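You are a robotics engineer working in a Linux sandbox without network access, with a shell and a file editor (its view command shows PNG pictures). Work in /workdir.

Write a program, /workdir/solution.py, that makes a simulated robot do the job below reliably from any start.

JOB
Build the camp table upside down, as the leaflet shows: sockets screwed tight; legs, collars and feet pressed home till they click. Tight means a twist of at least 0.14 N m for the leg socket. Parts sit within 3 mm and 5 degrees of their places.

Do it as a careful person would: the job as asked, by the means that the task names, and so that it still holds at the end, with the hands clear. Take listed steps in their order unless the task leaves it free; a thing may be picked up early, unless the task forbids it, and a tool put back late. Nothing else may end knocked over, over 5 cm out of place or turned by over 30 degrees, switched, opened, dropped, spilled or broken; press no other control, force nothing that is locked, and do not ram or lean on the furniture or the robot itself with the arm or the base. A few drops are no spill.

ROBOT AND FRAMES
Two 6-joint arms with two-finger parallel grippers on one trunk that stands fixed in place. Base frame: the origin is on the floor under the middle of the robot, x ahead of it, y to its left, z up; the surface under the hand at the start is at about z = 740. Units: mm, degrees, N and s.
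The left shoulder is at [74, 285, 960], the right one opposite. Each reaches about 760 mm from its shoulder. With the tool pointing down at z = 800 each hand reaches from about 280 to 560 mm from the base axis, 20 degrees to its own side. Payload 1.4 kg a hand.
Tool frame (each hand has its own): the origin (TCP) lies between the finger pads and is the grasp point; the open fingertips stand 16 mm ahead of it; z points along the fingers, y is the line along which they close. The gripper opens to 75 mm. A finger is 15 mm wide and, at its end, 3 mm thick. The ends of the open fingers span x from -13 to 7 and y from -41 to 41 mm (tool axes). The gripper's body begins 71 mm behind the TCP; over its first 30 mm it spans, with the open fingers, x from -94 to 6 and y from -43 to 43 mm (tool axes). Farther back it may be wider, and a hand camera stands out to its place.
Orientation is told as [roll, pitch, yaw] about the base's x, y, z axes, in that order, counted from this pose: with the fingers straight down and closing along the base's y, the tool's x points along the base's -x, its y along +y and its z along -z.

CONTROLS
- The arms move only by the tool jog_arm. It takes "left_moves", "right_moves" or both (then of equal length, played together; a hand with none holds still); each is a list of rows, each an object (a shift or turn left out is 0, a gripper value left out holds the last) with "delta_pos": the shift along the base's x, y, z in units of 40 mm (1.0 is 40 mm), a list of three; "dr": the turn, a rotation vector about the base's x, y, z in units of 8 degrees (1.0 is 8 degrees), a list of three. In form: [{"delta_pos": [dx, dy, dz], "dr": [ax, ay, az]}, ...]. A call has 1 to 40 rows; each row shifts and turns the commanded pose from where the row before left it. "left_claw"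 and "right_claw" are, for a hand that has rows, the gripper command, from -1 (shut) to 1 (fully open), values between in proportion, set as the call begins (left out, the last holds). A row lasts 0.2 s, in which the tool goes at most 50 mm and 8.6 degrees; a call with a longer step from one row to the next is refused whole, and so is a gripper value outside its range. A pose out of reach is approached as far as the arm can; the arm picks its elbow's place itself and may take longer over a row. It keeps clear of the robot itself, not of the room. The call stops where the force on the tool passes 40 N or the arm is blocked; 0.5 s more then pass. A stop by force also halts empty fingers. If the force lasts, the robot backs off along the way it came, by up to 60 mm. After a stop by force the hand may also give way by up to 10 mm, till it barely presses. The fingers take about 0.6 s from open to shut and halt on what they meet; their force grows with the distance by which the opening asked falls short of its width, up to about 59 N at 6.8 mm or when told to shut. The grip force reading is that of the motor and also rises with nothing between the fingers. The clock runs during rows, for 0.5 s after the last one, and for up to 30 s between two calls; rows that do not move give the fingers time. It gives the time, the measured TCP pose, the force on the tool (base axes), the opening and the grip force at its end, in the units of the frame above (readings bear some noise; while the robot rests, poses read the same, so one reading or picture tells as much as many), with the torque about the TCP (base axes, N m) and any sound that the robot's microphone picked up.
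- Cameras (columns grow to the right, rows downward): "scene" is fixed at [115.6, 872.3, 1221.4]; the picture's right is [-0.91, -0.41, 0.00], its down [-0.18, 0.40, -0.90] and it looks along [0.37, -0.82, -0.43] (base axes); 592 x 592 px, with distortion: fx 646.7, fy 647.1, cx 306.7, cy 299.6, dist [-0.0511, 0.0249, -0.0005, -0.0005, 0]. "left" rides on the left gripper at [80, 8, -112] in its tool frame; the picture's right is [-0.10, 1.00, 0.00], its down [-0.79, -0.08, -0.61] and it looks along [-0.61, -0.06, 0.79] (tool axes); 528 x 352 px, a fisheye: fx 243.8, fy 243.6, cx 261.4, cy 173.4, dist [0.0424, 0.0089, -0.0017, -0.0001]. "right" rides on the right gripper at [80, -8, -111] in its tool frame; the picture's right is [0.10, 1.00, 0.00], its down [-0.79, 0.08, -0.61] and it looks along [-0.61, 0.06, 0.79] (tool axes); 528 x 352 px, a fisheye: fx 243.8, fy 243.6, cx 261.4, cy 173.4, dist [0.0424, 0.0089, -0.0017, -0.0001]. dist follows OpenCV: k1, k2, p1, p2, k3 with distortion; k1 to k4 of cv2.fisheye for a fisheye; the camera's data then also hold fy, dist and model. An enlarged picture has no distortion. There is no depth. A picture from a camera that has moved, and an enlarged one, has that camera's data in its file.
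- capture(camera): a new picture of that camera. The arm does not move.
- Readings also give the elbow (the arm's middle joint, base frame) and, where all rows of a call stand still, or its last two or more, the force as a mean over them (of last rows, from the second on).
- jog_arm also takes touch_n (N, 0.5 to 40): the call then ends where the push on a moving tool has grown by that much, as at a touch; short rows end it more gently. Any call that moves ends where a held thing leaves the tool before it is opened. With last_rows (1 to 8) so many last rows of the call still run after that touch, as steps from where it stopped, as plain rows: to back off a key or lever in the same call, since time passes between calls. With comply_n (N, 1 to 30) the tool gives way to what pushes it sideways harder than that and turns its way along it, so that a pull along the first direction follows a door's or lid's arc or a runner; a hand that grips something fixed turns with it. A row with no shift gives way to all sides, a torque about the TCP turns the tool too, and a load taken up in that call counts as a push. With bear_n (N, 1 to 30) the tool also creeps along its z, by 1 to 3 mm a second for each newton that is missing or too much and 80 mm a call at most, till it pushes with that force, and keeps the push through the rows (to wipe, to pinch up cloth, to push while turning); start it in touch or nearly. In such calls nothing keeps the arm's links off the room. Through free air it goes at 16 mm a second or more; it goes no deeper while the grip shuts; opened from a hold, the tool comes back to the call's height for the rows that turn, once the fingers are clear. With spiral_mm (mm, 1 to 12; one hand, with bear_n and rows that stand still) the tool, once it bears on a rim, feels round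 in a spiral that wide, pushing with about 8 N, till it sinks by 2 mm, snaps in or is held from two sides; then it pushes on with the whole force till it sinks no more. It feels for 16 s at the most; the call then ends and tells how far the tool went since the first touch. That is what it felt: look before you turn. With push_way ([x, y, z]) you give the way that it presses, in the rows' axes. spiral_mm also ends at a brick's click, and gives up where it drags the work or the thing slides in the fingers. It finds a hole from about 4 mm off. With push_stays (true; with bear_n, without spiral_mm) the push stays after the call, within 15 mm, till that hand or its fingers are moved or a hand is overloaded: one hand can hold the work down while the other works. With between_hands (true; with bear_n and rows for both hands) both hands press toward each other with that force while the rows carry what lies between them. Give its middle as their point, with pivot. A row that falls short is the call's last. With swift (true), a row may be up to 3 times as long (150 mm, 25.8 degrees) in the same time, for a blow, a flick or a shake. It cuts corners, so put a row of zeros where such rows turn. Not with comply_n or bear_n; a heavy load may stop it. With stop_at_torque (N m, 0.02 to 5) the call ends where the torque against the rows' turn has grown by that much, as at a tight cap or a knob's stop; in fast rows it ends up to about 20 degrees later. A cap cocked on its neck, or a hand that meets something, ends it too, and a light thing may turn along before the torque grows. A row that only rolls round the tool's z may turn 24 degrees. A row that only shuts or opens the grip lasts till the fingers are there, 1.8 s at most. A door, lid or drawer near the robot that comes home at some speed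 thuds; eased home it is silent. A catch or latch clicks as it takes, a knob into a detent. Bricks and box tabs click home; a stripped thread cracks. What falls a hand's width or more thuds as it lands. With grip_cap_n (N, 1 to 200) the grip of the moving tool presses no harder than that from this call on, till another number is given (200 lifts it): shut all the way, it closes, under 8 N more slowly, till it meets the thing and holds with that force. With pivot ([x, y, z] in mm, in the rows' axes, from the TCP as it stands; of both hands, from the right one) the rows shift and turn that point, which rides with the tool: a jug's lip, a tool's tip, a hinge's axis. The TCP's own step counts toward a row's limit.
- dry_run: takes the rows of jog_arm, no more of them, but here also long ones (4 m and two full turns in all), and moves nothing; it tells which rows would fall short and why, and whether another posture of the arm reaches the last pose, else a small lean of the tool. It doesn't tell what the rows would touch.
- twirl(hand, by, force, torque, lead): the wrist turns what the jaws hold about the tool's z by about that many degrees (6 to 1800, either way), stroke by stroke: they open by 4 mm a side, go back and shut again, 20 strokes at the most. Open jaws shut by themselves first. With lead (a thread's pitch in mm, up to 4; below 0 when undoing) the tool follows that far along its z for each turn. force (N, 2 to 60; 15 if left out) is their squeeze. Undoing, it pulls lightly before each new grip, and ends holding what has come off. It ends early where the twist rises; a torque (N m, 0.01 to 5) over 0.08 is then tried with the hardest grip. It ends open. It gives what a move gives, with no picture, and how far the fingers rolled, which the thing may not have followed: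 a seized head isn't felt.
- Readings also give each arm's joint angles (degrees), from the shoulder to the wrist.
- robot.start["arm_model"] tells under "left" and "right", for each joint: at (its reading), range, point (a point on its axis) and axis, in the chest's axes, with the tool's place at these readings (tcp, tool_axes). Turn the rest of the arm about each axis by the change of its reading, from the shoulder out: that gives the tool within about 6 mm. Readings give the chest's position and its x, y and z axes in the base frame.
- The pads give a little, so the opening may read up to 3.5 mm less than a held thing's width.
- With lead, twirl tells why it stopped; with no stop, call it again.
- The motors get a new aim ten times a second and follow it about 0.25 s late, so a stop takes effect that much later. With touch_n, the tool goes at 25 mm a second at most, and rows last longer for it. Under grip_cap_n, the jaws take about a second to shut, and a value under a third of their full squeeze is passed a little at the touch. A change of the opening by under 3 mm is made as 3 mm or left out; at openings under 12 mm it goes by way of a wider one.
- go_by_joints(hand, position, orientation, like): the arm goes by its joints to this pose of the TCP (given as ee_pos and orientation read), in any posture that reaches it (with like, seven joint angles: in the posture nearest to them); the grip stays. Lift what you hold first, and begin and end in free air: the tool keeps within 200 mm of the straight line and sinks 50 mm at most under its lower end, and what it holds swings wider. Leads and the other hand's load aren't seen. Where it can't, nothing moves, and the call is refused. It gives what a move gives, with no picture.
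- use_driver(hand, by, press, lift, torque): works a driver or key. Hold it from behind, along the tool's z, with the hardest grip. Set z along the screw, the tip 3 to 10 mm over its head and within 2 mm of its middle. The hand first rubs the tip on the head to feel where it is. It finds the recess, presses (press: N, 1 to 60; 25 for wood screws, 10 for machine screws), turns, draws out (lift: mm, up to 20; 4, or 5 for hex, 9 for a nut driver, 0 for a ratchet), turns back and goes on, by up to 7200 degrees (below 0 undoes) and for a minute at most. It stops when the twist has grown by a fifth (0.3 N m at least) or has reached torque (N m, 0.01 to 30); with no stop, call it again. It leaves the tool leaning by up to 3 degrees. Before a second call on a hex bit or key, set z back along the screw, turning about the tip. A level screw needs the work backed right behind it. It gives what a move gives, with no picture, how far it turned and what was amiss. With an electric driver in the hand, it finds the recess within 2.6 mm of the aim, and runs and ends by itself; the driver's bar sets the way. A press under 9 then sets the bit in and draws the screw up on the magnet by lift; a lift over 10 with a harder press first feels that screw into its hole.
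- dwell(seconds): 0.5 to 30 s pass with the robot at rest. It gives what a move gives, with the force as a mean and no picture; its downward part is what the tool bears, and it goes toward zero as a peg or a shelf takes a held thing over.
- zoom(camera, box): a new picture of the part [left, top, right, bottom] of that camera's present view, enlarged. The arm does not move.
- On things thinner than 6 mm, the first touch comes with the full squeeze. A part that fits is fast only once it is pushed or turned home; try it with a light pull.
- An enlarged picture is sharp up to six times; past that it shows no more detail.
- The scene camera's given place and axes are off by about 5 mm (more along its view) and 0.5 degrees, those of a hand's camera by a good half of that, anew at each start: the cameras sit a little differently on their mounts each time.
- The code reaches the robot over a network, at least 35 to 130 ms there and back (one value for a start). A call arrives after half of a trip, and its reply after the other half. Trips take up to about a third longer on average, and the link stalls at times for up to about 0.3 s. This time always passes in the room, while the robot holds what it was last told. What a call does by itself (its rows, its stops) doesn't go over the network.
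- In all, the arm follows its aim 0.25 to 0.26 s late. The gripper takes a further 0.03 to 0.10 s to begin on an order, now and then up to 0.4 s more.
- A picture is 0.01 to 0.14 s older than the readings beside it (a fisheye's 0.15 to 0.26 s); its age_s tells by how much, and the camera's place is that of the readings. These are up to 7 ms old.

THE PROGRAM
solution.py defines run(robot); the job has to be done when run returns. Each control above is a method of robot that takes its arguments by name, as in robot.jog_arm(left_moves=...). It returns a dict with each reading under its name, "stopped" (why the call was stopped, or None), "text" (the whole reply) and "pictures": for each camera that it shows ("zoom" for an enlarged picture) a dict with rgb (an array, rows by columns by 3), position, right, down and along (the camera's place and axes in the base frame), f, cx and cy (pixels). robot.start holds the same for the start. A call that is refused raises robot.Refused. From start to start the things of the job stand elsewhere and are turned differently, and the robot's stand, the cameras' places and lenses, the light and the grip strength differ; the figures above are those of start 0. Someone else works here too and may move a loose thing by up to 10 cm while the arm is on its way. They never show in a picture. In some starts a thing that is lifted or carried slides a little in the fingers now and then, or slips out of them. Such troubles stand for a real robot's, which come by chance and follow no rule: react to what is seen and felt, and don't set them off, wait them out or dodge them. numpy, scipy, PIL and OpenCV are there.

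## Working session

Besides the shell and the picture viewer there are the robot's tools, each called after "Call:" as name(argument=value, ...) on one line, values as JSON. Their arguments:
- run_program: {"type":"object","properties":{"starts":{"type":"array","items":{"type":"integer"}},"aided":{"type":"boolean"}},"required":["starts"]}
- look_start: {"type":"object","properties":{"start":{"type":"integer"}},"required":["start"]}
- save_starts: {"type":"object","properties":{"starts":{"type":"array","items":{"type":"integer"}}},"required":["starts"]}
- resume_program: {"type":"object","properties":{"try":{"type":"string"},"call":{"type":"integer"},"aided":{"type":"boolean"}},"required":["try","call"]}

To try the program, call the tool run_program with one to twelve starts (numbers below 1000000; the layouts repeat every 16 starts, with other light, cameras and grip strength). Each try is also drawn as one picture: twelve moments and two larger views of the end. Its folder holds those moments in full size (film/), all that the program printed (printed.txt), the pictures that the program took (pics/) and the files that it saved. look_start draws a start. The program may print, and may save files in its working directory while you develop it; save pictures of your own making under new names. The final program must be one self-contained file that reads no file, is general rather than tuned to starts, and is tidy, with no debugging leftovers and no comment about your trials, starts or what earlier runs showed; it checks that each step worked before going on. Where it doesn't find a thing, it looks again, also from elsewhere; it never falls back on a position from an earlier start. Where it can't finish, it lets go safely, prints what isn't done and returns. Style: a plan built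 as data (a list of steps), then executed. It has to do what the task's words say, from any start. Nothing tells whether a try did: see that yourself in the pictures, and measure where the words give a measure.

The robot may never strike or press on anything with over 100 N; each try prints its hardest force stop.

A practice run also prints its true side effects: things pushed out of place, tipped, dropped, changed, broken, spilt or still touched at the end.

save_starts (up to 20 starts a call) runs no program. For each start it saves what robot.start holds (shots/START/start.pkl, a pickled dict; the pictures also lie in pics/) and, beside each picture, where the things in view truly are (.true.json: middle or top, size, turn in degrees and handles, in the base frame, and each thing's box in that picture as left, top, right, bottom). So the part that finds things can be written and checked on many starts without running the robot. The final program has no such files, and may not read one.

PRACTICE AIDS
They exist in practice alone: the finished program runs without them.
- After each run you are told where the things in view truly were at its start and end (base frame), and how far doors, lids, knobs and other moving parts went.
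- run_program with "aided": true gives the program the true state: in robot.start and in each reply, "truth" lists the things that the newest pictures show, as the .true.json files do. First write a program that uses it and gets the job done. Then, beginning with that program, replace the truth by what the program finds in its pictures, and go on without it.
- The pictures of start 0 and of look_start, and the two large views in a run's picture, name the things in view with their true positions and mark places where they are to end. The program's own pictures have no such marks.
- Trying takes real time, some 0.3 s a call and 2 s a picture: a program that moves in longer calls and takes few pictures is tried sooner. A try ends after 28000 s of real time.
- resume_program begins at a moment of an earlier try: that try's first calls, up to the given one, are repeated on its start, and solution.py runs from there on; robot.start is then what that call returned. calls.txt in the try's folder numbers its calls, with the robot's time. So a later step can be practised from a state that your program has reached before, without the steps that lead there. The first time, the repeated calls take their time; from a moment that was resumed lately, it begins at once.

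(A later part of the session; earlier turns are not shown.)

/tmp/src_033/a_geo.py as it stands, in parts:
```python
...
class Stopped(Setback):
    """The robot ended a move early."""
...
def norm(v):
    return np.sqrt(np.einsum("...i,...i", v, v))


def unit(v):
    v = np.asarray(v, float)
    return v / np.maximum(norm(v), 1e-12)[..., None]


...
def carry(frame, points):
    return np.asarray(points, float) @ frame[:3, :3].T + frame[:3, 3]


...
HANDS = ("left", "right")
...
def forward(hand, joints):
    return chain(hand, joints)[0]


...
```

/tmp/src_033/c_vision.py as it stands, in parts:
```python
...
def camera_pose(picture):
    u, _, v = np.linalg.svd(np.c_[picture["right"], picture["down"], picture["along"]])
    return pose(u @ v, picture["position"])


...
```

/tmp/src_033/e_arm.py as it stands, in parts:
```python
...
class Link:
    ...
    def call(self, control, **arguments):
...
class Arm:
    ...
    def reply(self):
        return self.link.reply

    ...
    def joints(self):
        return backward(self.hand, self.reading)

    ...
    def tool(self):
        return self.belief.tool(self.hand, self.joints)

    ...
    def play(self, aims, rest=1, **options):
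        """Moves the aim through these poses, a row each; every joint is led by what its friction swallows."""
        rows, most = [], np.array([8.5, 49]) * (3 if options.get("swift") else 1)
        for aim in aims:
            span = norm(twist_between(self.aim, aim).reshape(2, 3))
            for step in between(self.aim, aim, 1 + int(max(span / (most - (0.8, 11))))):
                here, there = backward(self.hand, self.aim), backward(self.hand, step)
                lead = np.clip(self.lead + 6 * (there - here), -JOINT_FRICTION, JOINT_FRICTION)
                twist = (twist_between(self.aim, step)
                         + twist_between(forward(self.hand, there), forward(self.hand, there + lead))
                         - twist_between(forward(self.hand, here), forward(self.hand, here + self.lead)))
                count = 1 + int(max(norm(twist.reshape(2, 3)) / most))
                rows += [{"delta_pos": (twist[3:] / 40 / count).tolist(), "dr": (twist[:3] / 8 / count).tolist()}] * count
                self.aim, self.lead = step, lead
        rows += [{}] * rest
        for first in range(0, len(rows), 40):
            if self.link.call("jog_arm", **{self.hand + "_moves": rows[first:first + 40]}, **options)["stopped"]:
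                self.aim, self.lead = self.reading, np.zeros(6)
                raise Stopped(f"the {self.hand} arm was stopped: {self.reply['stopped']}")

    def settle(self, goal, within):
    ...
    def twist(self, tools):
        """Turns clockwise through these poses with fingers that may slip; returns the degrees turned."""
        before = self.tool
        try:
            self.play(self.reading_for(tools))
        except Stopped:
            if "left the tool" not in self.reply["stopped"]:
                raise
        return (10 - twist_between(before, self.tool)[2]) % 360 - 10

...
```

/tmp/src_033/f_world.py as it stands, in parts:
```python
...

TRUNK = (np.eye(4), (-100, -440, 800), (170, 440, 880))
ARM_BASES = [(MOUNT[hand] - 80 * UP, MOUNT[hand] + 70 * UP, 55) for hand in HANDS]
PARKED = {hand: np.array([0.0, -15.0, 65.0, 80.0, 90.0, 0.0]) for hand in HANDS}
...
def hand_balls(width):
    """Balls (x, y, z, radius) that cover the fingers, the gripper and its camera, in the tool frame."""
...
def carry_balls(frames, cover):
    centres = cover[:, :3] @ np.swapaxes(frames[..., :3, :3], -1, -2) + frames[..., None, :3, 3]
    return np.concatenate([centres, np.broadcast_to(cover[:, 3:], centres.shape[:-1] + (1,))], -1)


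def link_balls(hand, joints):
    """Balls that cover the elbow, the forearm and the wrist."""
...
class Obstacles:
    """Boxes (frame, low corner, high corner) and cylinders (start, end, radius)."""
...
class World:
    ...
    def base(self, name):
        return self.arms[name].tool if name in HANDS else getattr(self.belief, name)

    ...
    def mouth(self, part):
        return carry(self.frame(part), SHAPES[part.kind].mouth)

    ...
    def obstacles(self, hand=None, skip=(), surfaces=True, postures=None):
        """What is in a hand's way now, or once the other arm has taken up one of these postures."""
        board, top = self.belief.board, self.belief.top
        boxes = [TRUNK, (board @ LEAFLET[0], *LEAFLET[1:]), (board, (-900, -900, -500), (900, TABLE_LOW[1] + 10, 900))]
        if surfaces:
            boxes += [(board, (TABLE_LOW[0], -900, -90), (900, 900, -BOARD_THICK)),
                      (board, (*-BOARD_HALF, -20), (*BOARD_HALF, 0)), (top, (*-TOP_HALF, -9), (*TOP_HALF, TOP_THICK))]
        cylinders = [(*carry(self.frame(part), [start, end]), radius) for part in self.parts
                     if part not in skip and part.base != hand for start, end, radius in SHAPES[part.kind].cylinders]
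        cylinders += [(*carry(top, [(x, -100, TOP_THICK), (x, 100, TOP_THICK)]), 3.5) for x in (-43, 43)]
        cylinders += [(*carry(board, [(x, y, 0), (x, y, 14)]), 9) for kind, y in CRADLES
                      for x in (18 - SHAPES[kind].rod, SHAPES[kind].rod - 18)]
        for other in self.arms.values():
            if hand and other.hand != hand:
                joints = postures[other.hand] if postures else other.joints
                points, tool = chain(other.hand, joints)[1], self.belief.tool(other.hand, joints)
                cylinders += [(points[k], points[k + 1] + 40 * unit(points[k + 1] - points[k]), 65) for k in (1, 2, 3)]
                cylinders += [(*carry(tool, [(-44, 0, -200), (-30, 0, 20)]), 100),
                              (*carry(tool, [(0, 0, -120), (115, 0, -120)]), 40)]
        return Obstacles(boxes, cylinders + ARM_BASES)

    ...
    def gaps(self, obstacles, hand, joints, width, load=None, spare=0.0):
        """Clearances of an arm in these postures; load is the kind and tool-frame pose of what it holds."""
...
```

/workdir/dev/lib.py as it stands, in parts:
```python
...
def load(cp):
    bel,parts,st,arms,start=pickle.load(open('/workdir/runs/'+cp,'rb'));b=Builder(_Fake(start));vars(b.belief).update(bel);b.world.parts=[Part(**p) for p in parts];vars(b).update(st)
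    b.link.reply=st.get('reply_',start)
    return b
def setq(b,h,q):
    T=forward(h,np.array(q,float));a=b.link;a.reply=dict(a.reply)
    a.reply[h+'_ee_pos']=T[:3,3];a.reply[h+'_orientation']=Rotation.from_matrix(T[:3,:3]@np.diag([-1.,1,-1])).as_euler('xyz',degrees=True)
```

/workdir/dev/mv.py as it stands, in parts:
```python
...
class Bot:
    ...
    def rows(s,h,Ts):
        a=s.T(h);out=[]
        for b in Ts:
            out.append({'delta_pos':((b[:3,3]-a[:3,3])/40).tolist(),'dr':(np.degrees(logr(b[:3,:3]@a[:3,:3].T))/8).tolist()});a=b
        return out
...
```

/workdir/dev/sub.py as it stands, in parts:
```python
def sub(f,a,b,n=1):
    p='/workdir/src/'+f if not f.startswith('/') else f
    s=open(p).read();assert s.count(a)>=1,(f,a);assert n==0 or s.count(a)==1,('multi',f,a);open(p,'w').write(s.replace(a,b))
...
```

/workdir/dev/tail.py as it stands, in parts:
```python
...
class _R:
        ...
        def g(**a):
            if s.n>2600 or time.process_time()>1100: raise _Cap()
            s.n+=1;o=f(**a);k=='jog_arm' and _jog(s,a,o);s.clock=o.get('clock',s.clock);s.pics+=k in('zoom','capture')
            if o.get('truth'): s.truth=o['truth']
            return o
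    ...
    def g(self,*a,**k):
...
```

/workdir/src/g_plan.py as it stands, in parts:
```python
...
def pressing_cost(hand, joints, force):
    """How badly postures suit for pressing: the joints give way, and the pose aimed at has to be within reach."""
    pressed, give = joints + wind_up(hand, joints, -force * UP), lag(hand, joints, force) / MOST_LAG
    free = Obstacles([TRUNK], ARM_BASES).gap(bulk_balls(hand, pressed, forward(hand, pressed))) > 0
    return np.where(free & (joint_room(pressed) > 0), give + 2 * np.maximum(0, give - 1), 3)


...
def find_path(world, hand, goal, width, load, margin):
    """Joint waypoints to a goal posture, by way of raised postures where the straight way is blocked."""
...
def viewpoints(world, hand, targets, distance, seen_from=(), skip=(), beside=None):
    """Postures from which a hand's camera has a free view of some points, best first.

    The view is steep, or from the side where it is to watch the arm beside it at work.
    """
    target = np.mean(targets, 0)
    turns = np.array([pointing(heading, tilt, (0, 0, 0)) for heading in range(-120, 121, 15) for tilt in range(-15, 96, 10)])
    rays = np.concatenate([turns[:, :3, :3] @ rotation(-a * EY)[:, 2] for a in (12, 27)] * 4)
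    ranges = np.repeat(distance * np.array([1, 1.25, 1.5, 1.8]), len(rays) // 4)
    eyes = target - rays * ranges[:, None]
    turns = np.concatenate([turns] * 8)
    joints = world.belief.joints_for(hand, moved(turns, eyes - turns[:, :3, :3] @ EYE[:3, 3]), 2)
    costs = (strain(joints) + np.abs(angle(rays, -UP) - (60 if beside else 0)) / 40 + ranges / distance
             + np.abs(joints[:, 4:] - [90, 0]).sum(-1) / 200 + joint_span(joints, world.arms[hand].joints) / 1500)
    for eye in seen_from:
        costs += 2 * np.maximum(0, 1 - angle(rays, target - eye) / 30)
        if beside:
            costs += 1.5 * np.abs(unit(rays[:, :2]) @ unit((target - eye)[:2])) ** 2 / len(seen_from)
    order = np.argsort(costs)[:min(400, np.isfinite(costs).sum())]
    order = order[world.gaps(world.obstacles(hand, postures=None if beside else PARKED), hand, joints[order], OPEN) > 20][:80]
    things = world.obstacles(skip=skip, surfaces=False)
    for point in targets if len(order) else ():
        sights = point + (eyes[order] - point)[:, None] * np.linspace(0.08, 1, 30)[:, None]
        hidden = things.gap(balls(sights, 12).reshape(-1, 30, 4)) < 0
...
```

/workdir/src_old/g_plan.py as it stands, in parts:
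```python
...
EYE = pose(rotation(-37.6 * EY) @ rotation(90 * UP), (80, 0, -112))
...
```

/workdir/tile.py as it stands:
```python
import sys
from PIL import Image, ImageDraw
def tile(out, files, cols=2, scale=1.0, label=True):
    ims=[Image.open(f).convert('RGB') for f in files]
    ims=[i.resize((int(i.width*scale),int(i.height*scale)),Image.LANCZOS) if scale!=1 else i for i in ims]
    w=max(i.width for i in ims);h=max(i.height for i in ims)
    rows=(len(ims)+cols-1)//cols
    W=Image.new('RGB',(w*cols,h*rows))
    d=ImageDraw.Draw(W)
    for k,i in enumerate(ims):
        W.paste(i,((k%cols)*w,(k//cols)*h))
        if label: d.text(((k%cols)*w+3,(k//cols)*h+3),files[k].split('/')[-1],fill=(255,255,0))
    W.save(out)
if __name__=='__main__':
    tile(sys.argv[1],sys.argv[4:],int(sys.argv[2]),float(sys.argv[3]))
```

```bash
cd /workdir && for r in 030_start46 030_start53 031_start59 032_start75 032_start77 033_start85; do echo "== $r"; grep "follow.*out of reach, approached" runs/$r/out.txt | sed -E 's/lag \[[^]]*\] F \[[^]]*\] Mz [-0-9.]+ w [0-9.]+//; s/hand out of reach, approached as far as the arm can/OOR/; s/ +/ /g' | cut -c1-200 | while read l; do n=$(echo "$l" | sed -E 's/^\[([0-9]+) .*/\1/'); h=$(echo "$l" | grep -oE "(left|right) OOR" | cut -d' ' -f1); echo "$l"; echo "     before: $(awk -v n=$n -v h=$h '$1<n && $2==h' runs/$r/jog.txt | tail -1 | cut -d' ' -f1,11-16) | after: $(awk -v n=$n '$1==n' runs/$r/jog.txt | cut -d' ' -f4,11-16) | other: $(awk -v n=$n -v h=$h '$1<n && $2!=h' runs/$r/jog.txt | tail -1 | cut -d' ' -f11-16)"; done; done
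```

```text
== 030_start46
[896 1701] . follow [ 283.6 126.1 1131.3] right OOR: row 19 (row 19: joint 4 at its end (1 is at the shoulder); short by 3.0 mm and 4.0 degrees)
     before: 893 73.13 4.55 70.72 18.55 100.67 1.77 | after: 21 69.20 32.52 33.79 87.26 94.65 -110.41 | other: 1.21 -13.53 62.33 81.72 92.09 0.59
== 030_start53
[339 838] . follow [ 143.5 53.2 1330. ] right OOR: row 2 (row 2: the arm would meet the robot's body; short by 16.0 mm and 5.0 degrees) the right forearm leant on something, up to 7 N
     before: 338 78.15 13.93 14.11 82.81 108.92 30.96 | after: 31 79.72 9.79 23.22 79.05 106.38 26.27 | other: 63.03 54.07 87.86 68.36 128.41 -45.30
== 031_start59
[348 703] . follow [ 127.3 37.8 1047.4] left OOR: row 21 (row 21: the arm would meet the robot's body; short by 9.0 mm and 3.0 degrees)
     before: 344 21.21 38.95 67.78 76.90 57.83 -106.84 | after: 26 99.29 -18.86 111.45 56.80 135.32 44.65 | other: 59.74 54.02 87.38 73.55 131.42 -47.40
[353 708] . follow [ 122.8 9. 1120.5] left OOR: row 3 (row 3: the arm would meet the robot's body; short by 28.0 mm and 5.0 degrees) the right forearm leant on something, up to 10 N
     before: 352 93.45 -5.61 66.65 87.38 127.96 31.15 | after: 10 98.33 -0.14 75.60 83.37 134.18 50.58 | other: 59.74 54.02 87.38 73.55 131.42 -47.40
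[358 714] . follow [ 125.2 14.7 1132.8] left OOR: row 1 (row 1: the arm would meet the other arm; short by 7.0 mm and 1.0 degrees)
     before: 357 96.71 1.81 67.77 88.35 130.88 45.96 | after: 9 96.50 -2.21 74.20 82.60 130.61 44.52 | other: 59.74 54.02 87.38 73.55 131.42 -47.40
[363 718] . follow [ 124.2 12. 1137.5] left OOR: row 1 (row 1: the arm would meet the other arm; short by 15.0 mm and 3.0 degrees)
     before: 362 95.89 2.80 66.00 89.36 129.27 44.86 | after: 9 96.36 1.15 68.88 86.79 130.11 45.00 | other: 59.74 54.02 87.38 73.55 131.42 -47.40
[368 723] . follow [ 123.3 9.4 1141.7] left OOR: row 1 (row 1: the arm would meet the other arm; short by 29.0 mm and 5.0 degrees)
     before: 367 96.06 2.70 65.79 88.72 129.45 44.07 | after: 8 96.35 2.83 65.77 88.72 129.91 45.38 | other: 59.74 54.02 87.38 73.55 131.42 -47.40
[373 728] . follow [ 125. 9.6 1143. ] left OOR: row 1 (row 1: the arm would meet the other arm; short by 11.0 mm and 2.0 degrees)
     before: 372 95.75 2.97 64.63 88.81 128.83 43.49 | after: 10 95.63 0.46 68.31 85.38 128.80 43.02 | other: 59.74 54.02 87.38 73.55 131.42 -47.40
[378 732] . follow [ 124.6 6.9 1145.7] left OOR: row 1 (row 1: the arm would meet the other arm; short by 13.0 mm and 2.0 degrees)
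     before: 377 95.36 3.53 63.19 89.22 128.21 42.95 | after: 10 95.95 1.81 66.23 86.66 129.38 43.40 | other: 59.74 54.02 87.38 73.55 131.42 -47.40
[383 737] . follow [ 94.1 -2.5 1125.5] left OOR: row 2 (row 2: the arm would meet the robot's body; short by 21.0 mm and 4.0 degrees)
     before: 382 95.62 3.85 62.56 89.02 128.67 42.73 | after: 12 98.94 1.69 69.96 83.64 124.09 44.31 | other: 59.74 54.02 87.38 73.55 131.42 -47.40
== 032_start75
[364 686] . follow [ 131.5 36.2 1050.5] left OOR: row 23 (row 23: the arm would meet the robot's body; short by 5.0 mm and 1.0 degrees)
     before: 360 21.56 39.17 67.73 76.54 58.24 -106.41 | after: 28 99.72 -19.19 111.93 56.22 138.23 47.11 | other: 59.44 53.62 88.80 72.35 130.57 -48.34
[369 692] . follow [ 128.6 30.5 1146.1] left OOR: row 2 (row 2: the arm would meet the robot's body; short by 9.0 mm and 1.0 degrees)
     before: 368 93.15 -5.55 63.31 87.93 133.04 33.63 | after: 11 98.68 -4.34 74.36 86.30 136.44 50.91 | other: 59.44 53.62 88.80 72.35 130.57 -48.34
[374 697] . follow [ 129.7 26.1 1136.6] left OOR: row 1 (row 1: the arm would meet the robot's body; short by 7.0 mm and 0.0 degrees) the right forearm leant on something, up to 6 N
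     before: 373 97.98 -4.10 71.61 87.83 136.08 49.25 | after: 8 98.63 -6.16 79.11 81.45 136.78 49.53 | other: 59.44 53.62 88.80 72.35 130.57 -48.34
[379 702] . follow [ 126.9 18. 1149.7] left OOR: row 1 (row 1: the arm would meet the robot's body; short by 19.0 mm and 2.0 degrees) the right forearm leant on something, up to 7 N
     before: 378 98.02 -1.69 69.37 87.61 135.83 48.43 | after: 9 98.95 -1.29 70.65 87.16 137.00 51.99 | other: 59.44 53.62 88.80 72.35 130.57 -48.34
[407 736] . follow [ 126. 24.7 1114. ] left OOR: row 8 (row 8: the arm would meet the other arm; short by 17.0 mm and 4.0 degrees)
     before: 385 89.25 -42.97 154.66 16.59 124.04 24.68 | after: 35 80.36 -40.27 121.09 30.65 96.34 14.42 | other: 59.37 53.73 88.95 72.08 131.66 -48.37
[425 770] . follow [ 133.3 49.6 1119.8] left OOR: row 2 (row 2: the arm would meet the robot's body; short by 26.0 mm and 1.0 degrees)
     before: 424 97.39 -16.44 85.81 87.68 139.27 74.67 | after: 10 99.08 -12.43 88.84 83.43 140.07 76.51 | other: 59.37 53.73 88.95 72.08 131.66 -48.37
== 032_start77
[374 749] . follow [ 168. 51.6 1111.8] left OOR: row 10 (row 10: the arm would meet the other arm; short by 27.0 mm and 4.0 degrees)
     before: 357 1.15 -15.66 65.28 79.69 90.59 0.16 | after: 27 60.76 -13.89 88.80 73.02 88.63 25.02 | other: 62.67 53.55 89.19 74.22 120.03 -29.79
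[383 759] . follow [ 98.1 36.2 938.6] left OOR: row 2 (row 2: the arm would meet the robot's body; short by 24.0 mm and 6.0 degrees)
     before: 379 99.74 -33.92 151.40 21.42 133.49 40.49 | after: 6 101.93 -22.82 141.19 29.55 136.12 52.34 | other: 62.67 53.55 89.19 74.22 120.03 -29.79
[388 765] . follow [ 95. 19.6 955.1] left OOR: row 5 (row 5: the arm would meet the robot's body; short by 11.0 mm and 2.0 degrees)
     before: 387 83.13 -50.77 152.56 29.67 112.90 23.45 | after: 9 98.59 -10.47 123.55 48.58 131.80 66.16 | other: 62.67 53.55 89.19 74.22 120.03 -29.79
== 033_start85
[405 754] . follow [ 171.1 -76.5 1061.6] right OOR: row 5 (row 5: the arm would meet the other arm; short by 22.0 mm and 0.0 degrees)
     before: 404 62.55 -10.12 94.97 83.41 103.30 19.55 | after: 11 70.52 -18.89 103.40 69.41 109.26 31.89 | other: 61.59 55.37 88.12 72.54 128.14 -39.92
[410 760] . follow [ 31.3 -9.5 1132.1] right OOR: row 8 (row 8: the arm would meet the robot's body; short by 21.0 mm and 5.0 degrees)
     before: 409 58.21 -9.39 81.25 87.24 100.10 19.03 | after: 25 96.57 -3.84 72.70 82.83 94.30 7.01 | other: 61.59 55.37 88.12 72.54 128.14 -39.92
[415 766] . follow [ 53.7 13.4 1053.6] right OOR: row 5 (row 5: the arm would meet the robot's body; short by 22.0 mm and 6.0 degrees) the right forearm leant on something, up to 4 N
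     before: 414 96.30 -3.72 70.66 84.57 93.62 5.53 | after: 11 98.58 -7.72 97.18 62.56 111.80 29.07 | other: 61.59 55.37 88.12 72.54 128.14 -39.92
[420 771] . follow [ 44.3 21.9 1071.7] right OOR: row 2 (row 2: the arm would meet the robot's body; short by 13.0 mm and 7.0 degrees) the right forearm leant on something, up to 8 N
     before: 419 98.18 -1.13 82.97 73.18 104.94 21.68 | after: 13 98.56 -0.52 84.51 72.42 108.94 28.76 | other: 61.59 55.37 88.12 72.54 128.14 -39.92
[425 777] . follow [ 66.7 -8.9 1069.4] right OOR: row 6 (row 6: the arm would meet the robot's body; short by 28.0 mm and 6.0 degrees) the right forearm leant on something, up to 7 N
     before: 424 97.82 0.44 81.79 76.25 106.61 26.02 | after: 11 98.42 -12.04 97.72 66.78 116.67 36.95 | other: 61.59 55.37 88.12 72.54 128.14 -39.92
[430 782] . follow [ 53.8 17.2 1095.2] right OOR: row 3 (row 3: the arm would meet the robot's body; short by 19.0 mm and 5.0 degrees) the right forearm leant on something, up to 11 N
     before: 429 97.45 -0.40 68.26 87.64 105.65 25.90 | after: 11 98.37 1.86 76.34 81.09 114.22 40.45 | other: 61.59 55.37 88.12 72.54 128.14 -39.92
[450 806] . follow [ 90.3 3.6 1126.5] right OOR: row 2 (row 2: the arm would meet the other arm; short by 27.0 mm and 3.0 degrees)
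     before: 434 97.15 5.05 67.87 87.68 109.03 34.28 | after: 19 89.28 1.87 68.18 86.83 107.79 31.58 | other: 62.35 59.03 78.76 78.89 126.40 -38.45
```

View /workdir/runs/033_start92/film/11_2173s.png

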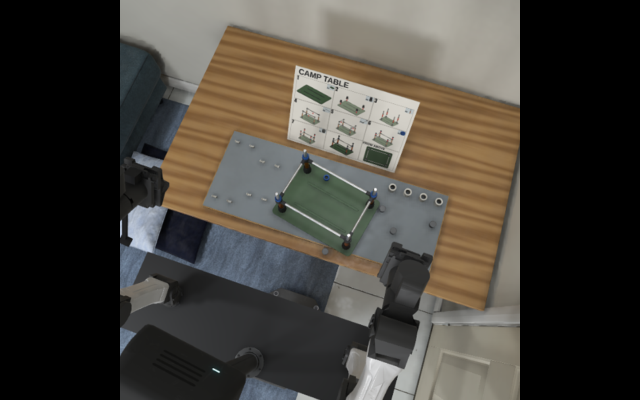

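```bash
cd /workdir && cat runs/033_start92/pics/000_scene.json | head -50 | tr -d '\n '; echo; cat runs/03[0-3]_start*/jog.txt | awk '{b=int($11/10)*10; h[b]++} END{for(k in h) print k,h[k]}' | sort -n | tr '\n' ';'; sed -n 95,160p src/a_geo.py
```

```text
{"position":[135.7,-183.8,2168.6],"right":[0.3093,-0.951,0.0],"down":[-0.9137,-0.2972,-0.2771],"along":[0.2636,0.0857,-0.9608],"f":607.6,"cx":306.7,"cy":299.6,"fy":607.9,"dist":[-0.0511,0.0249,-0.0005,-0.0005,0],"model":"radial","age_s":0.021}
-60 3;-40 32;-30 166;-20 394;-10 1222;0 8151;10 6978;20 8043;30 6155;40 5061;50 3535;60 1088;70 51;80 37;90 108;100 9;110 1;    """Turns a frame about the upright through a point."""
    return pose(at=pivot) @ spin(UP, degrees) @ moved(frame, -pivot)


def twist_between(start, end):
    turn = rotvec(end[..., :3, :3] @ np.swapaxes(start[..., :3, :3], -1, -2))
    return np.concatenate([turn, end[..., :3, 3] - start[..., :3, 3]], -1)


def angle(a, b):
    return np.degrees(np.arccos(np.clip(np.sum(unit(a) * unit(b), -1), -1, 1)))


def pointing(heading, tilt, at):
    """A tool pose: fingers down, then tilted toward the heading."""
    return pose(at=at) @ spin(UP, heading) @ spin(EY, 180 - np.asarray(tilt, float))


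# ---------------------------------------------------------------- arm kinematics

HANDS = ("left", "right")
SIDE = {"left": -1.0, "right": 1.0}
MOUNT = {"left": np.array([60.0, 300.0, 960.0]), "right": np.array([60.0, -300.0, 960.0])}
SHOULDER, UPPER_ARM, FOREARM, WRIST = 20.0, 264.0, math.hypot(245, 60), 74.0
FOREARM_BEND = math.atan2(60, 245)
TOOL_OFFSET, TOOL_LENGTH = 44.0, 166.3
JOINT_LOW = np.array([-148.0, -88.0, 22.0, -88.0, 2.0, -118.0])
JOINT_HIGH = np.array([148.0, 118.0, 175.0, 88.0, 178.0, 118.0])
JOINT_FRICTION = np.array([0.13, 0.33, 0.25, 0.26, 0.26, 0.15])
JOINT_STIFFNESS = np.array([80.0, 80.0, 80.0, 10.0, 10.0, 10.0])


def chain(hand, joints):
    """Tool pose, and a point on each joint's axis with that axis."""
    q = np.radians(joints)[..., None]
    side = SIDE[hand]
    yaw = side * q[..., 0, :]
    out = np.cos(yaw) * EX + np.sin(yaw) * EY
    across = np.cos(yaw) * EY - np.sin(yaw) * EX

    def leaning(t):
        return np.sin(t) * out + np.cos(t) * UP

    pitch = q[..., 1, :] + q[..., 2, :] + q[..., 3, :]
    mount = MOUNT[hand] + 0 * out
    shoulder = mount + SHOULDER * out
    elbow = shoulder + UPPER_ARM * leaning(q[..., 1, :])
    wrist = elbow + FOREARM * leaning(q[..., 1, :] + q[..., 2, :] - FOREARM_BEND)
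    cross = wrist + WRIST * leaning(pitch)
    back = leaning(pitch + math.pi / 2)
    sway, roll = side * (math.pi / 2 - q[..., 4, :]), side * q[..., 5, :]
    z = np.cos(sway) * leaning(pitch) + np.sin(sway) * across
    x = np.cos(roll) * back + np.sin(roll) * np.cross(z, back)
    tool = pose(np.stack([x, np.cross(z, x), z], -1), cross + TOOL_LENGTH * z + TOOL_OFFSET * x)
    points = np.stack([mount, shoulder, elbow, wrist, cross, cross], -2)
    axes = np.stack([side * UP + 0 * out, across, across, across, side * back, side * z], -2)
    return tool, points, axes


def forward(hand, joints):
    return chain(hand, joints)[0]


def backward(hand, tool):
    """Joint angles for tool poses; they lie outside the limits where a pose is out of reach."""
    side = SIDE[hand]
```

```bash
cd /workdir && for s in 80 81 82 83 84 85 87 88 91 92 100 108; do python -c "
import json;J=json.load(open('runs/033_start$s/pics/000_scene.json'));print($s,J['position'],J['along'])"; done; python tile.py /tmp/t.png 4 0.6 $(for s in 80 81 82 83 84 85 87 88 91 92 100 108; do echo runs/033_start$s/pics/000_scene.png; done)
```

```text
80 [89.7, 187.3, 1818.1] [0.2896, -0.159, -0.9439]
81 [118.9, 867.5, 1419.4] [0.2472, -0.7578, -0.6039]
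82 [50.4, -392.8, 2150.0] [0.2839, 0.195, -0.9388]
83 [105.9, 852.9, 1246.4] [0.4059, -0.8056, -0.4315]
84 [-304.7, 1339.2, 1814.8] [0.4396, -0.7195, -0.5377]
85 [-194.3, 1119.9, 1656.0] [0.434, -0.6479, -0.6259]
87 [178.2, 700.0, 1460.7] [0.3822, -0.6506, -0.6562]
88 [203.7, 755.9, 1538.3] [0.2858, -0.6592, -0.6955]
91 [-438.8, 719.5, 2273.8] [0.457, -0.4198, -0.7842]
92 [135.7, -183.8, 2168.6] [0.2636, 0.0857, -0.9608]
100 [4.4, 771.4, 1434.3] [0.538, -0.6092, -0.5826]
108 [44.3, 800.2, 1805.6] [0.3493, -0.6172, -0.705]
```

View /tmp/t.png

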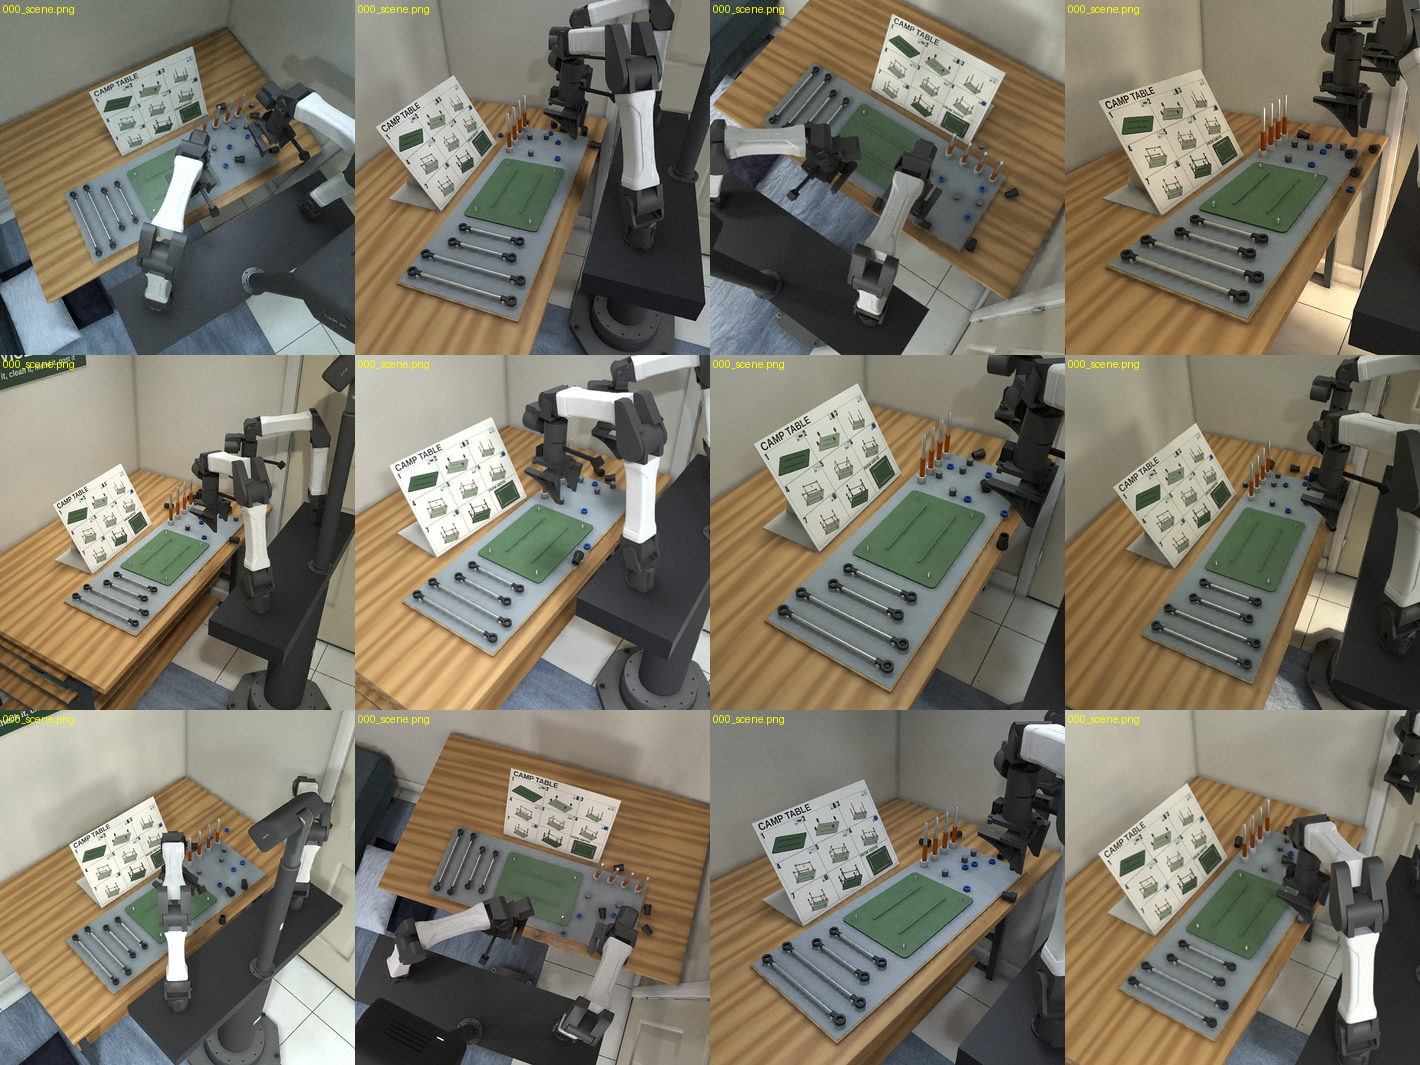

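```bash
cd /workdir && cat > /tmp/q3.py <<'E'
exec(open('/workdir/dev/base.py').read())
def ray(s,px):
    J=json.load(open(f'/workdir/runs/033_start{s}/pics/000_scene.json'));F=camera_pose(J)
    d=np.array([(px[0]-J['cx'])/J['f'],(px[1]-J['cy'])/J['f'],1]);r2=d[0]**2+d[1]**2;d[:2]/=1-0.0511*r2+0.0249*r2*r2
    return F[:3,3],unit(F[:3,:3]@d)
def tri(obs):
    A=np.zeros((3,3));b=np.zeros(3)
    for s,px in obs:
        o,d=ray(s,px);P=np.eye(3)-np.outer(d,d);A+=P;b+=P@o
    return np.linalg.solve(A,b)
print('post base',tri([(91,(437,437)),(84,(532,353)),(92,(192,532)),(80,(422,467))]))
print('head left end',tri([(91,(440,222)),(84,(560,35))]))
# model gaps at the refused postures
b=load('033_start85/cp00.pkl');W=b.world
for h,q,o in [('right',[70.52,-18.89,103.40,69.41,109.26,31.89],[61.59,55.37,88.12,72.54,128.14,-39.92]),('right',[96.57,-3.84,72.70,82.83,94.30,7.01],[61.59,55.37,88.12,72.54,128.14,-39.92]),
  ('left',[60.76,-13.89,88.80,73.02,88.63,25.02],[62.67,53.55,89.19,74.22,120.03,-29.79]),('left',[99.29,-18.86,111.45,56.80,135.32,44.65],[59.74,54.02,87.38,73.55,131.42,-47.40]),
  ('left',[80.36,-40.27,121.09,30.65,96.34,14.42],[59.37,53.73,88.95,72.08,131.66,-48.37]),('right',[89.28,1.87,68.18,86.83,107.79,31.58],[62.35,59.03,78.76,78.89,126.40,-38.45]),('right',[79.72,9.79,23.22,79.05,106.38,26.27],[63.03,54.07,87.86,68.36,128.41,-45.30])]:
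    oh=[x for x in HANDS if x!=h][0];setq(b,h,q);setq(b,oh,o);q=np.array(q)
    Obstacles.FAR=100.
    ob=W.obstacles(h);ob.boxes=[]
    cov=np.vstack([carry_balls(forward(h,q),hand_balls(75)),link_balls(h,q)])
    P=tri([(91,(437,437)),(84,(532,353)),(92,(192,532)),(80,(422,467))])
    print(h,q,'gap other',W.gaps(ob,h,q[None],75),'to post axis',(norm(cov[:,:2]-P[:2])-cov[:,3]).min().round(),'tool',forward(h,q)[:3,3].round())
E
OMP_NUM_THREADS=1 python /tmp/q3.py
```

```text
post base [-44.1   -0.88 855.4 ]
head left end [ -15.31   91.37 1524.29]
right [ 70.52 -18.89 103.4   69.41 109.26  31.89] gap other [10.97] to post axis 144.0 tool [ 172.  -81. 1062.]
right [96.57 -3.84 72.7  82.83 94.3   7.01] gap other [63.23] to post axis 11.0 tool [  34.  -16. 1136.]
left [ 60.76 -13.89  88.8   73.02  88.63  25.02] gap other [11.66] to post axis 158.0 tool [ 173.   52. 1114.]
left [ 99.29 -18.86 111.45  56.8  135.32  44.65] gap other [30.28] to post axis 20.0 tool [ 113.   24. 1060.]
left [ 80.36 -40.27 121.09  30.65  96.34  14.42] gap other [28.63] to post axis 95.0 tool [ 116.   15. 1132.]
right [ 89.28   1.87  68.18  86.83 107.79  31.58] gap other [24.3] to post axis 51.0 tool [  93.   -2. 1129.]
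right [ 79.72   9.79  23.22  79.05 106.38  26.27] gap other [100.] to post axis 96.0 tool [ 151.   44. 1332.]
```

```bash
cd /workdir && grep -n "TRUNK" src/*.py && cat > /tmp/e2.py <<'E'
exec(open('/workdir/dev/sub.py').read())
sub('f_world.py','''TRUNK = (np.eye(4), (-100, -440, 800), (170, 440, 880))
''','''TRUNK = [(np.eye(4), low, high) for low, high in (((-100, -440, 800), (170, 440, 880)), ((-90, -45, 880), (5, 45, 1430)),
                                                  ((-120, -130, 1430), (110, 130, 1620)))]
''')
sub('f_world.py','''        boxes = [TRUNK, (board''','''        boxes = [*TRUNK, (board''')
sub('g_plan.py','''Obstacles([TRUNK], ARM_BASES)''','''Obstacles(TRUNK, ARM_BASES)''')
sub('g_plan.py','''    The view is steep, or from the side where it is to watch the arm beside it at work.
''','''    The view is steep, or from the side where it is to watch the arm beside it at work. None reaches across the chest.
''')
sub('g_plan.py','''    for eye in seen_from:
        costs += 2''','''    costs[joints[:, 0] > (50 if beside else 65)] = np.inf
    for eye in seen_from:
        costs += 2''')
sub('e_arm.py','''            if self.link.call("jog_arm", **{self.hand + "_moves": rows[first:first + 40]}, **options)["stopped"]:
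                self.aim, self.lead = self.reading, np.zeros(6)
                raise Stopped(f"the {self.hand} arm was stopped: {self.reply['stopped']}")
''','''            reply = self.link.call("jog_arm", **{self.hand + "_moves": rows[first:first + 40]}, **options)
            if reply["stopped"] or "hand out of reach" in reply["text"]:
                self.aim, self.lead = self.reading, np.zeros(6)
                raise Stopped(f"the {self.hand} arm was stopped: {reply['stopped'] or 'it can go no farther that way'}")
''')
sub('e_arm.py','''        except Stopped:
            if "left the tool" not in self.reply["stopped"]:
''','''        except Stopped as stop:
            if "left the tool" not in str(stop):
''')
E
python /tmp/e2.py; python dev/lint.py; cat > /tmp/q4.py <<'E'
exec(open('/workdir/dev/base.py').read())
for cp,h,o in (('033_start85/cp02.pkl','right',[61.59,55.37,88.12,72.54,128.14,-39.92]),('032_start75/cp02.pkl','left',[59.44,53.62,88.80,72.35,130.57,-48.34]),('032_start75/cp03.pkl','left',[59.44,53.62,88.80,72.35,130.57,-48.34]),('032_start77/cp03.pkl','left',[62.67,53.55,89.19,74.22,120.03,-29.79])):
    b=load(cp);W=b.world;oh=[x for x in HANDS if x!=h][0];setq(b,h,PARKED[h]);setq(b,oh,o);arm=b.arms[oh]
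    stud=min((p for p in W.parts if p.kind=='stud'),key=lambda p:norm((W.mouth(p)-arm.tool[:3,3])[:2]));m=W.mouth(stud)
    eyes=[carry(arm.tool,EYE[:3,3])];print(cp,m.round(),arm.tool[:3,3].round(),'own eye',(eyes[0]-m).round())
    for k in range(3):
        v=viewpoints(W,h,m[None],230,eyes,[stud],arm);q=v[0];e=carry(forward(h,q),EYE[:3,3]);eyes.append(e)
        Obstacles.FAR=100.;ob=W.obstacles(h);ob.boxes=[];pth=find_path(W,h,q,75,None,18)
        nodes=np.vstack([b.arms[h].joints,pth]);S=np.vstack([np.linspace(a,c,20) for a,c in zip(nodes,nodes[1:])]);g=W.gaps(ob,h,S,75).min();Obstacles.FAR=25.
        print('   ',len(v),q.round(),'eye',(e-m).round(),'least gap on path',g.round());setq(b,h,q)
E
OMP_NUM_THREADS=1 python /tmp/q4.py
```

```text
src/f_world.py:3:TRUNK = (np.eye(4), (-100, -440, 800), (170, 440, 880))
src/f_world.py:202:        boxes = [TRUNK, (board @ LEAFLET[0], *LEAFLET[1:]), (board, (-900, -900, -500), (900, TABLE_LOW[1] + 10, 900))]
src/g_plan.py:113:    free = Obstacles([TRUNK], ARM_BASES).gap(bulk_balls(hand, pressed, forward(hand, pressed))) > 0
unused ['run']
no attr set()
unused methods ['screw', 'thread']
lines 2614 long []
033_start85/cp02.pkl [317. 107. 768.] [315.  99. 817.] own eye [-19. -42. 182.]
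    5 [ 20.  40.  66.  81.  55. -99.] eye [ 176. -324.  193.] least gap on path 44.0
    5 [   5.   35.  104.   55.   36. -103.] eye [  98. -401.   56.] least gap on path 30.0
    5 [  -6.   27.  131.   45.   16. -110.] eye [  -9. -416.   20.] least gap on path 28.0
032_start75/cp02.pkl [327. -96. 769.] [322. -90. 820.] own eye [-21.  34. 185.]
    6 [  21.   39.   67.   77.   57. -107.] eye [189. 293. 199.] least gap on path 40.0
    6 [  5.  13. 137.  22.  37. -88.] eye [ 12. 401.  61.] least gap on path 21.0
    6 [ 29.  35.  63.  80.  67. -97.] eye [167. 259. 260.] least gap on path 27.0
032_start75/cp03.pkl [332. -95. 769.] [322. -90. 820.] own eye [-27.  34. 185.]
    8 [  21.   41.   64.   79.   57. -107.] eye [190. 293. 198.] least gap on path 45.0
    8 [  5.  14. 136.  23.  37. -89.] eye [ 13. 401.  61.] least gap on path 25.0
    8 [  12.   25.  102.   54.   47. -100.] eye [113. 363. 131.] least gap on path 23.0
032_start77/cp03.pkl [ 322. -116.  768.] [ 281. -109.  816.] own eye [-48.  36. 182.]
    10 [  22.   44.   69.   78.   37. -102.] eye [157. 276. 135.] least gap on path 28.0
    10 [   8.   35.  104.   52.   37. -102.] eye [103. 397.  56.] least gap on path 28.0
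    10 [ 29.  39.  58.  84.  66. -90.] eye [162. 285. 257.] least gap on path 28.0
```

```bash
cd /workdir && cat runs/03[0-3]_start*/out.txt | grep -E "^\[[0-9]+ [0-9]+\] +\. " | sed -E 's/^\[[0-9]+ [0-9]+\] +\. ([a-z_]+) .* w [0-9.]+ ?/\1: /' | grep -vE ": $" | grep -v "out of reach" | sed -E 's/[0-9]+(\.[0-9]+)?/N/g; s/(left|right)/H/g' | cut -c1-190 | sort | uniq -c | sort -rn | head -40; grep -h "leant" runs/03[0-3]_start*/calls.txt | head -3
```

```text
    424 press: heard: snap
     34 twist: stopped in row N (H hand): the held thing H the tool; the commanded pose is now the measured one
     24 press: stopped in row N (H hand): the arm was blocked; the commanded pose is now the measured one
      5 press: heard: snap stopped in row N (H hand): the arm was blocked; the commanded pose is now the measured one
      3 ease: heard: snap
      2 follow: stopped in row N (H hand): the held thing H the tool; the commanded pose is now the measured one
      1 twist: heard: thud stopped in row N (H hand): the held thing H the tool; the commanded pose is now the measured one
      1 slide: stopped in row N (H hand): the held thing H the tool; the commanded pose is now the measured one
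      1 grip: heard: thud, thud
      1 grip: heard: thud
      1 follow: the H forearm leant on something, up to N N
      1 follow: taken
      1 follow: heard: thud stopped in row N (H hand): the held thing H the tool; the commanded pose is now the measured one
      1 ease: heard: thud
```

```bash
cd /workdir && grep -H -B2 -A3 "ease.*heard: snap" runs/03[0-3]_start*/out.txt | sed -E 's/lag \[[^]]*\]//; s/ +/ /g' | cut -c1-200; grep -H -B1 -A2 "follow.*taken" runs/03[0-3]_start*/out.txt | cut -c1-330; W=200 dev/o 033_start84 1436 1519 all | grep -vE "obs |fit leg|  sd|seek" | sed -E 's/lag \[[^]]*\]//; s/ +/ /g' | head -60
```

```text
runs/030_start45/out.txt-[1290 2222] . press [ 289.9 -105.2 941.4] F [-0.3 1.3 28.9] Mz -0.02 w 21.4
runs/030_start45/out.txt-[1291 2223] . press [ 289.6 -104.9 938.8] F [-0.6 1. 29.1] Mz -0.01 w 21.4
runs/030_start45/out.txt:[1292 2224] . ease [ 290.4 -104.1 946.2] F [-0.2 -1.5 0.6] Mz 0.0 w 21.4 heard: snap
runs/030_start45/out.txt-[1294 2227] . press [ 290.5 -103.7 943.4] F [ 0.4 0.9 22.9] Mz -0.04 w 21.4
runs/030_start45/out.txt-[1294 2227] = True
runs/030_start45/out.txt-[1294 2227] release right <foot right 2> [ 290.5 -103.3 921.7]
--
runs/032_start77/out.txt-[869 1638] . press [341.8 157.7 894.4] F [-0.6 0.4 12.9] Mz -0.01 w 10.6
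runs/032_start77/out.txt-[870 1639] . press [341.1 157.5 893.2] F [-0.4 -1. 14.9] Mz 0.02 w 10.6
runs/032_start77/out.txt:[871 1641] . ease [342.5 160.3 897.3] F [-3.6 -4.3 -2.8] Mz -0.08 w 10.6 heard: snap
runs/032_start77/out.txt-[873 1643] . press [339.9 156.9 893.6] F [ 0.2 1.7 14.5] Mz -0.05 w 10.6
runs/032_start77/out.txt-[873 1643] = True
runs/032_start77/out.txt-[873 1643] release right <leg right 3> [344.8 161.4 775.1]
--
runs/033_start87/out.txt-[663 1204] . press [ 552.1 -209.4 895.1] F [ 0.6 -0.1 11.3] Mz 0.0 w 10.4
runs/033_start87/out.txt-[664 1205] . press [ 551.3 -209.7 893.3] F [ 0.3 -0.3 13.8] Mz -0.02 w 10.4
runs/033_start87/out.txt:[665 1206] . ease [ 554.5 -210. 898.8] F [-2.5 -0.5 -2.8] Mz 0.0 w 10.8 heard: snap
runs/033_start87/out.txt-[667 1208] . press [ 551.4 -208.5 894. ] F [-0.4 -1.9 15.1] Mz 0.07 w 10.8
runs/033_start87/out.txt-[667 1208] = True
runs/033_start87/out.txt-[667 1208] release right <leg right 0> [ 561.1 -208. 775.9]
runs/030_start46/out.txt-[924 1794]       = [[0.18 [418.7 496.7 757.1] [229.2 306.1 978.6]] [0.36 [192.4 542.7 746.2] [229.2 306.1 978.6]] [0.33 [318.4 459.7 757. ] [229.2 306.1 978.6]] [0.18 [252.7 418.6 756.7] [229.2 306.1 978.6]] [0.38 [229.7  75.9 756.8] [229.2 306.1 978.6]] [0.31 [406.2 458.9 757. ] [229.2 306.1 978.6]]]
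runs/030_start46/out.txt:[924 1794]     . follow [280.5 312.6 846.7] lag [  -0.6   -0.1  -30.2   -0.5 -215.9   -2.3] F [-2.6 -0.3  0.7] Mz 0.0 w 21.3 taken
runs/030_start46/out.txt-[924 1794] CAPPED
runs/030_start46/out.txt-[924 1794] END pics 261 cpu 863
[1436 2344] . grip [439. 236.7 953.2] F [-2.8 0.2 5.5] Mz 0.01 w 21.7
[1436 2344] press [436. 236.2 947.7] 14.00
[1437 2345] . press [438.4 235.9 953.2] F [1. 1.4 3.4] Mz -0.01 w 21.7
[1438 2346] . press [438.2 235.6 952.8] F [2.7 0. 7.6] Mz -0.03 w 21.7
[1439 2347] . press [438.3 236.9 952.3] F [ 0.5 0.9 10.9] Mz -0.01 w 21.7
[1440 2348] . press [437.7 236.9 951.6] F [0.8 1. 9.3] Mz 0.01 w 21.7
[1441 2349] . press [436.9 237.1 950.4] F [-1.3 -0.2 13.5] Mz -0.02 w 21.7
[1442 2350] . press [436.1 237.4 948.7] F [-2.1 0.8 17.6] Mz -0.04 w 21.7
[1443 2351] . press [434.5 237.5 943.3] F [-1. 0.2 19.2] Mz 0.0 w 21.7
[1444 2353] . ease [438.8 237.3 952.1] F [-3.7 0.1 3.7] Mz -0.01 w 21.4
[1446 2355] . press [431.6 236.8 944.7] F [-3.3 1.1 21.5] Mz -0.04 w 21.4
[1447 2356] . ease [434.2 236.7 951.6] F [-4. 0.2 2.2] Mz 0.04 w 21.4
[1449 2359] . press [430.4 236.9 943.8] F [-5.4 2.3 24.5] Mz -0.06 w 21.4
[1450 2360] . ease [432.4 236.5 950.9] F [-2.6 -0.1 4.3] Mz -0.05 w 21.4
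[1452 2362] . press [427.6 237.4 942.4] F [-9.3 2.8 25.5] Mz -0.01 w 21.4
[1452 2362] = False
[1452 2362] release left <foot left 3> [438.7 235.3 920.6]
[1453 2364] . ease [431.1 237.7 949. ] F [-3.2 -0.3 2.6] Mz 0.01 w 21.4
[1454 2365] . grip [431.3 238.7 948.9] F [-0.9 -0.4 0.5] Mz -0.02 w 36.6
[1455 2367] SETBACK the foot didn't click
[1455 2367] FAILED _perform2 foot/3 the foot didn't click
[1455 2367] recover
[1458 2375] CHECKPOINT cp20 pics 328 cpu 309
[1458 2375] perform foot/2
[1458 2375] press foot/2
[1458 2375] deliver foot/2
[1458 2375] route foot [ 576. -286.9 762.1] [M(right ga20+ w23 [-3.2 0. 27.2] S[398.2 -22.5 920.6]t0)] 2s
[1458 2375] grasp <foot board None> M(right ga20+ w23 [-3.2 0. 27.2] S[398.2 -22.5 920.6]t0)
[1459 2378] . grip [ 320.3 -300.6 1237.1] F [ 0.5 1.1 -0.7] Mz -0.02 w 36.6
[1462 2386] remeasure right <foot board None>
[1463 2386] refit foot [ 577. -287.9 762.1] tilt 1.1 q0.97 v1.0 moved [ 0.1 -0.6 -0.3 0.9 -1.1 0.1]
[1463 2386] = True
[1469 2395] . grip [ 574.8 -288.1 779.2] F [ 0.1 -0.3 -0.6] Mz 0.0 w 19.5
[1470 2397] place right <foot right None> S[398.2 -22.5 920.6]t0
[1470 2397] hover right <foot right None> S[398.2 -22.5 920.6]t0
[1472 2401] measure_hold right <foot right None>
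[1473 2401] fit foot [396.7 -22.2 977.3] tilt 0.8 q0.78 n60 moved [-0.1 0.5 0. 0.2 0.9 0.4]
[1473 2401] = True
[1475 2403] = <function Builder.hover.<locals>.above at 0x7fed0a451760>
[1475 2403] gauge right <foot right None> [<leg top 2>]
[1479 2407] fit foot [397.2 -24. 949.3] tilt 0.9 q0.75 n100 moved [ 0.4 0.4 -0.1 -0.4 -1.9 1.4]
[1479 2407] sd [ 5. 6.1 14.9 2.1 2.1 7. ] eyes [-209. 223. 143.] [-84. -90. 107.]
[1479 2407] = [[ 0. -0.]
[1485 2415] = True
[1485 2415] lower [398. -22.4 947.2] -1
[1487 2417] = -0.05
[1487 2417] = [398. -22.4 947.2]
[1488 2418] . grip [397.7 -21.7 947.3] F [-0.2 0. 3.1] Mz -0.02 w 21.4
[1488 2418] press [398. -22.4 947.2] 14.00
[1489 2419] . press [397.2 -21.7 947.1] F [-1. -1. 2.2] Mz -0.01 w 21.4
[1490 2420] . press [396.5 -21.5 946.3] F [-3.2 -2.3 4.5] Mz 0.0 w 21.4
[1491 2421] . press [396.9 -22.1 945.8] F [ 0.2 -0.3 9.2] Mz 0.04 w 21.4
[1492 2422] . press [396.6 -22.2 945.5] F [-1. -0.3 11.8] Mz 0.01 w 21.4
[1493 2424] . press [396.3 -22.6 944.3] F [ 0.4 -0.3 13.4] Mz 0.01 w 21.4 heard: snap
[1493 2424] = True
[1493 2424] release right <foot right 2> [399.2 -22.4 920.5]
[1494 2425] . ease [396.8 -21.2 946.6] F [-0.7 -0.7 -1.5] Mz -0.04 w 21.4
[1495 2426] . grip [396.8 -21.3 946.6] F [-0.1 -0.1 -1. ] Mz 0.0 w 36.6
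[1496 2428] CHECKPOINT cp21 pics 335 cpu 314
[1496 2428] perform foot/3
```

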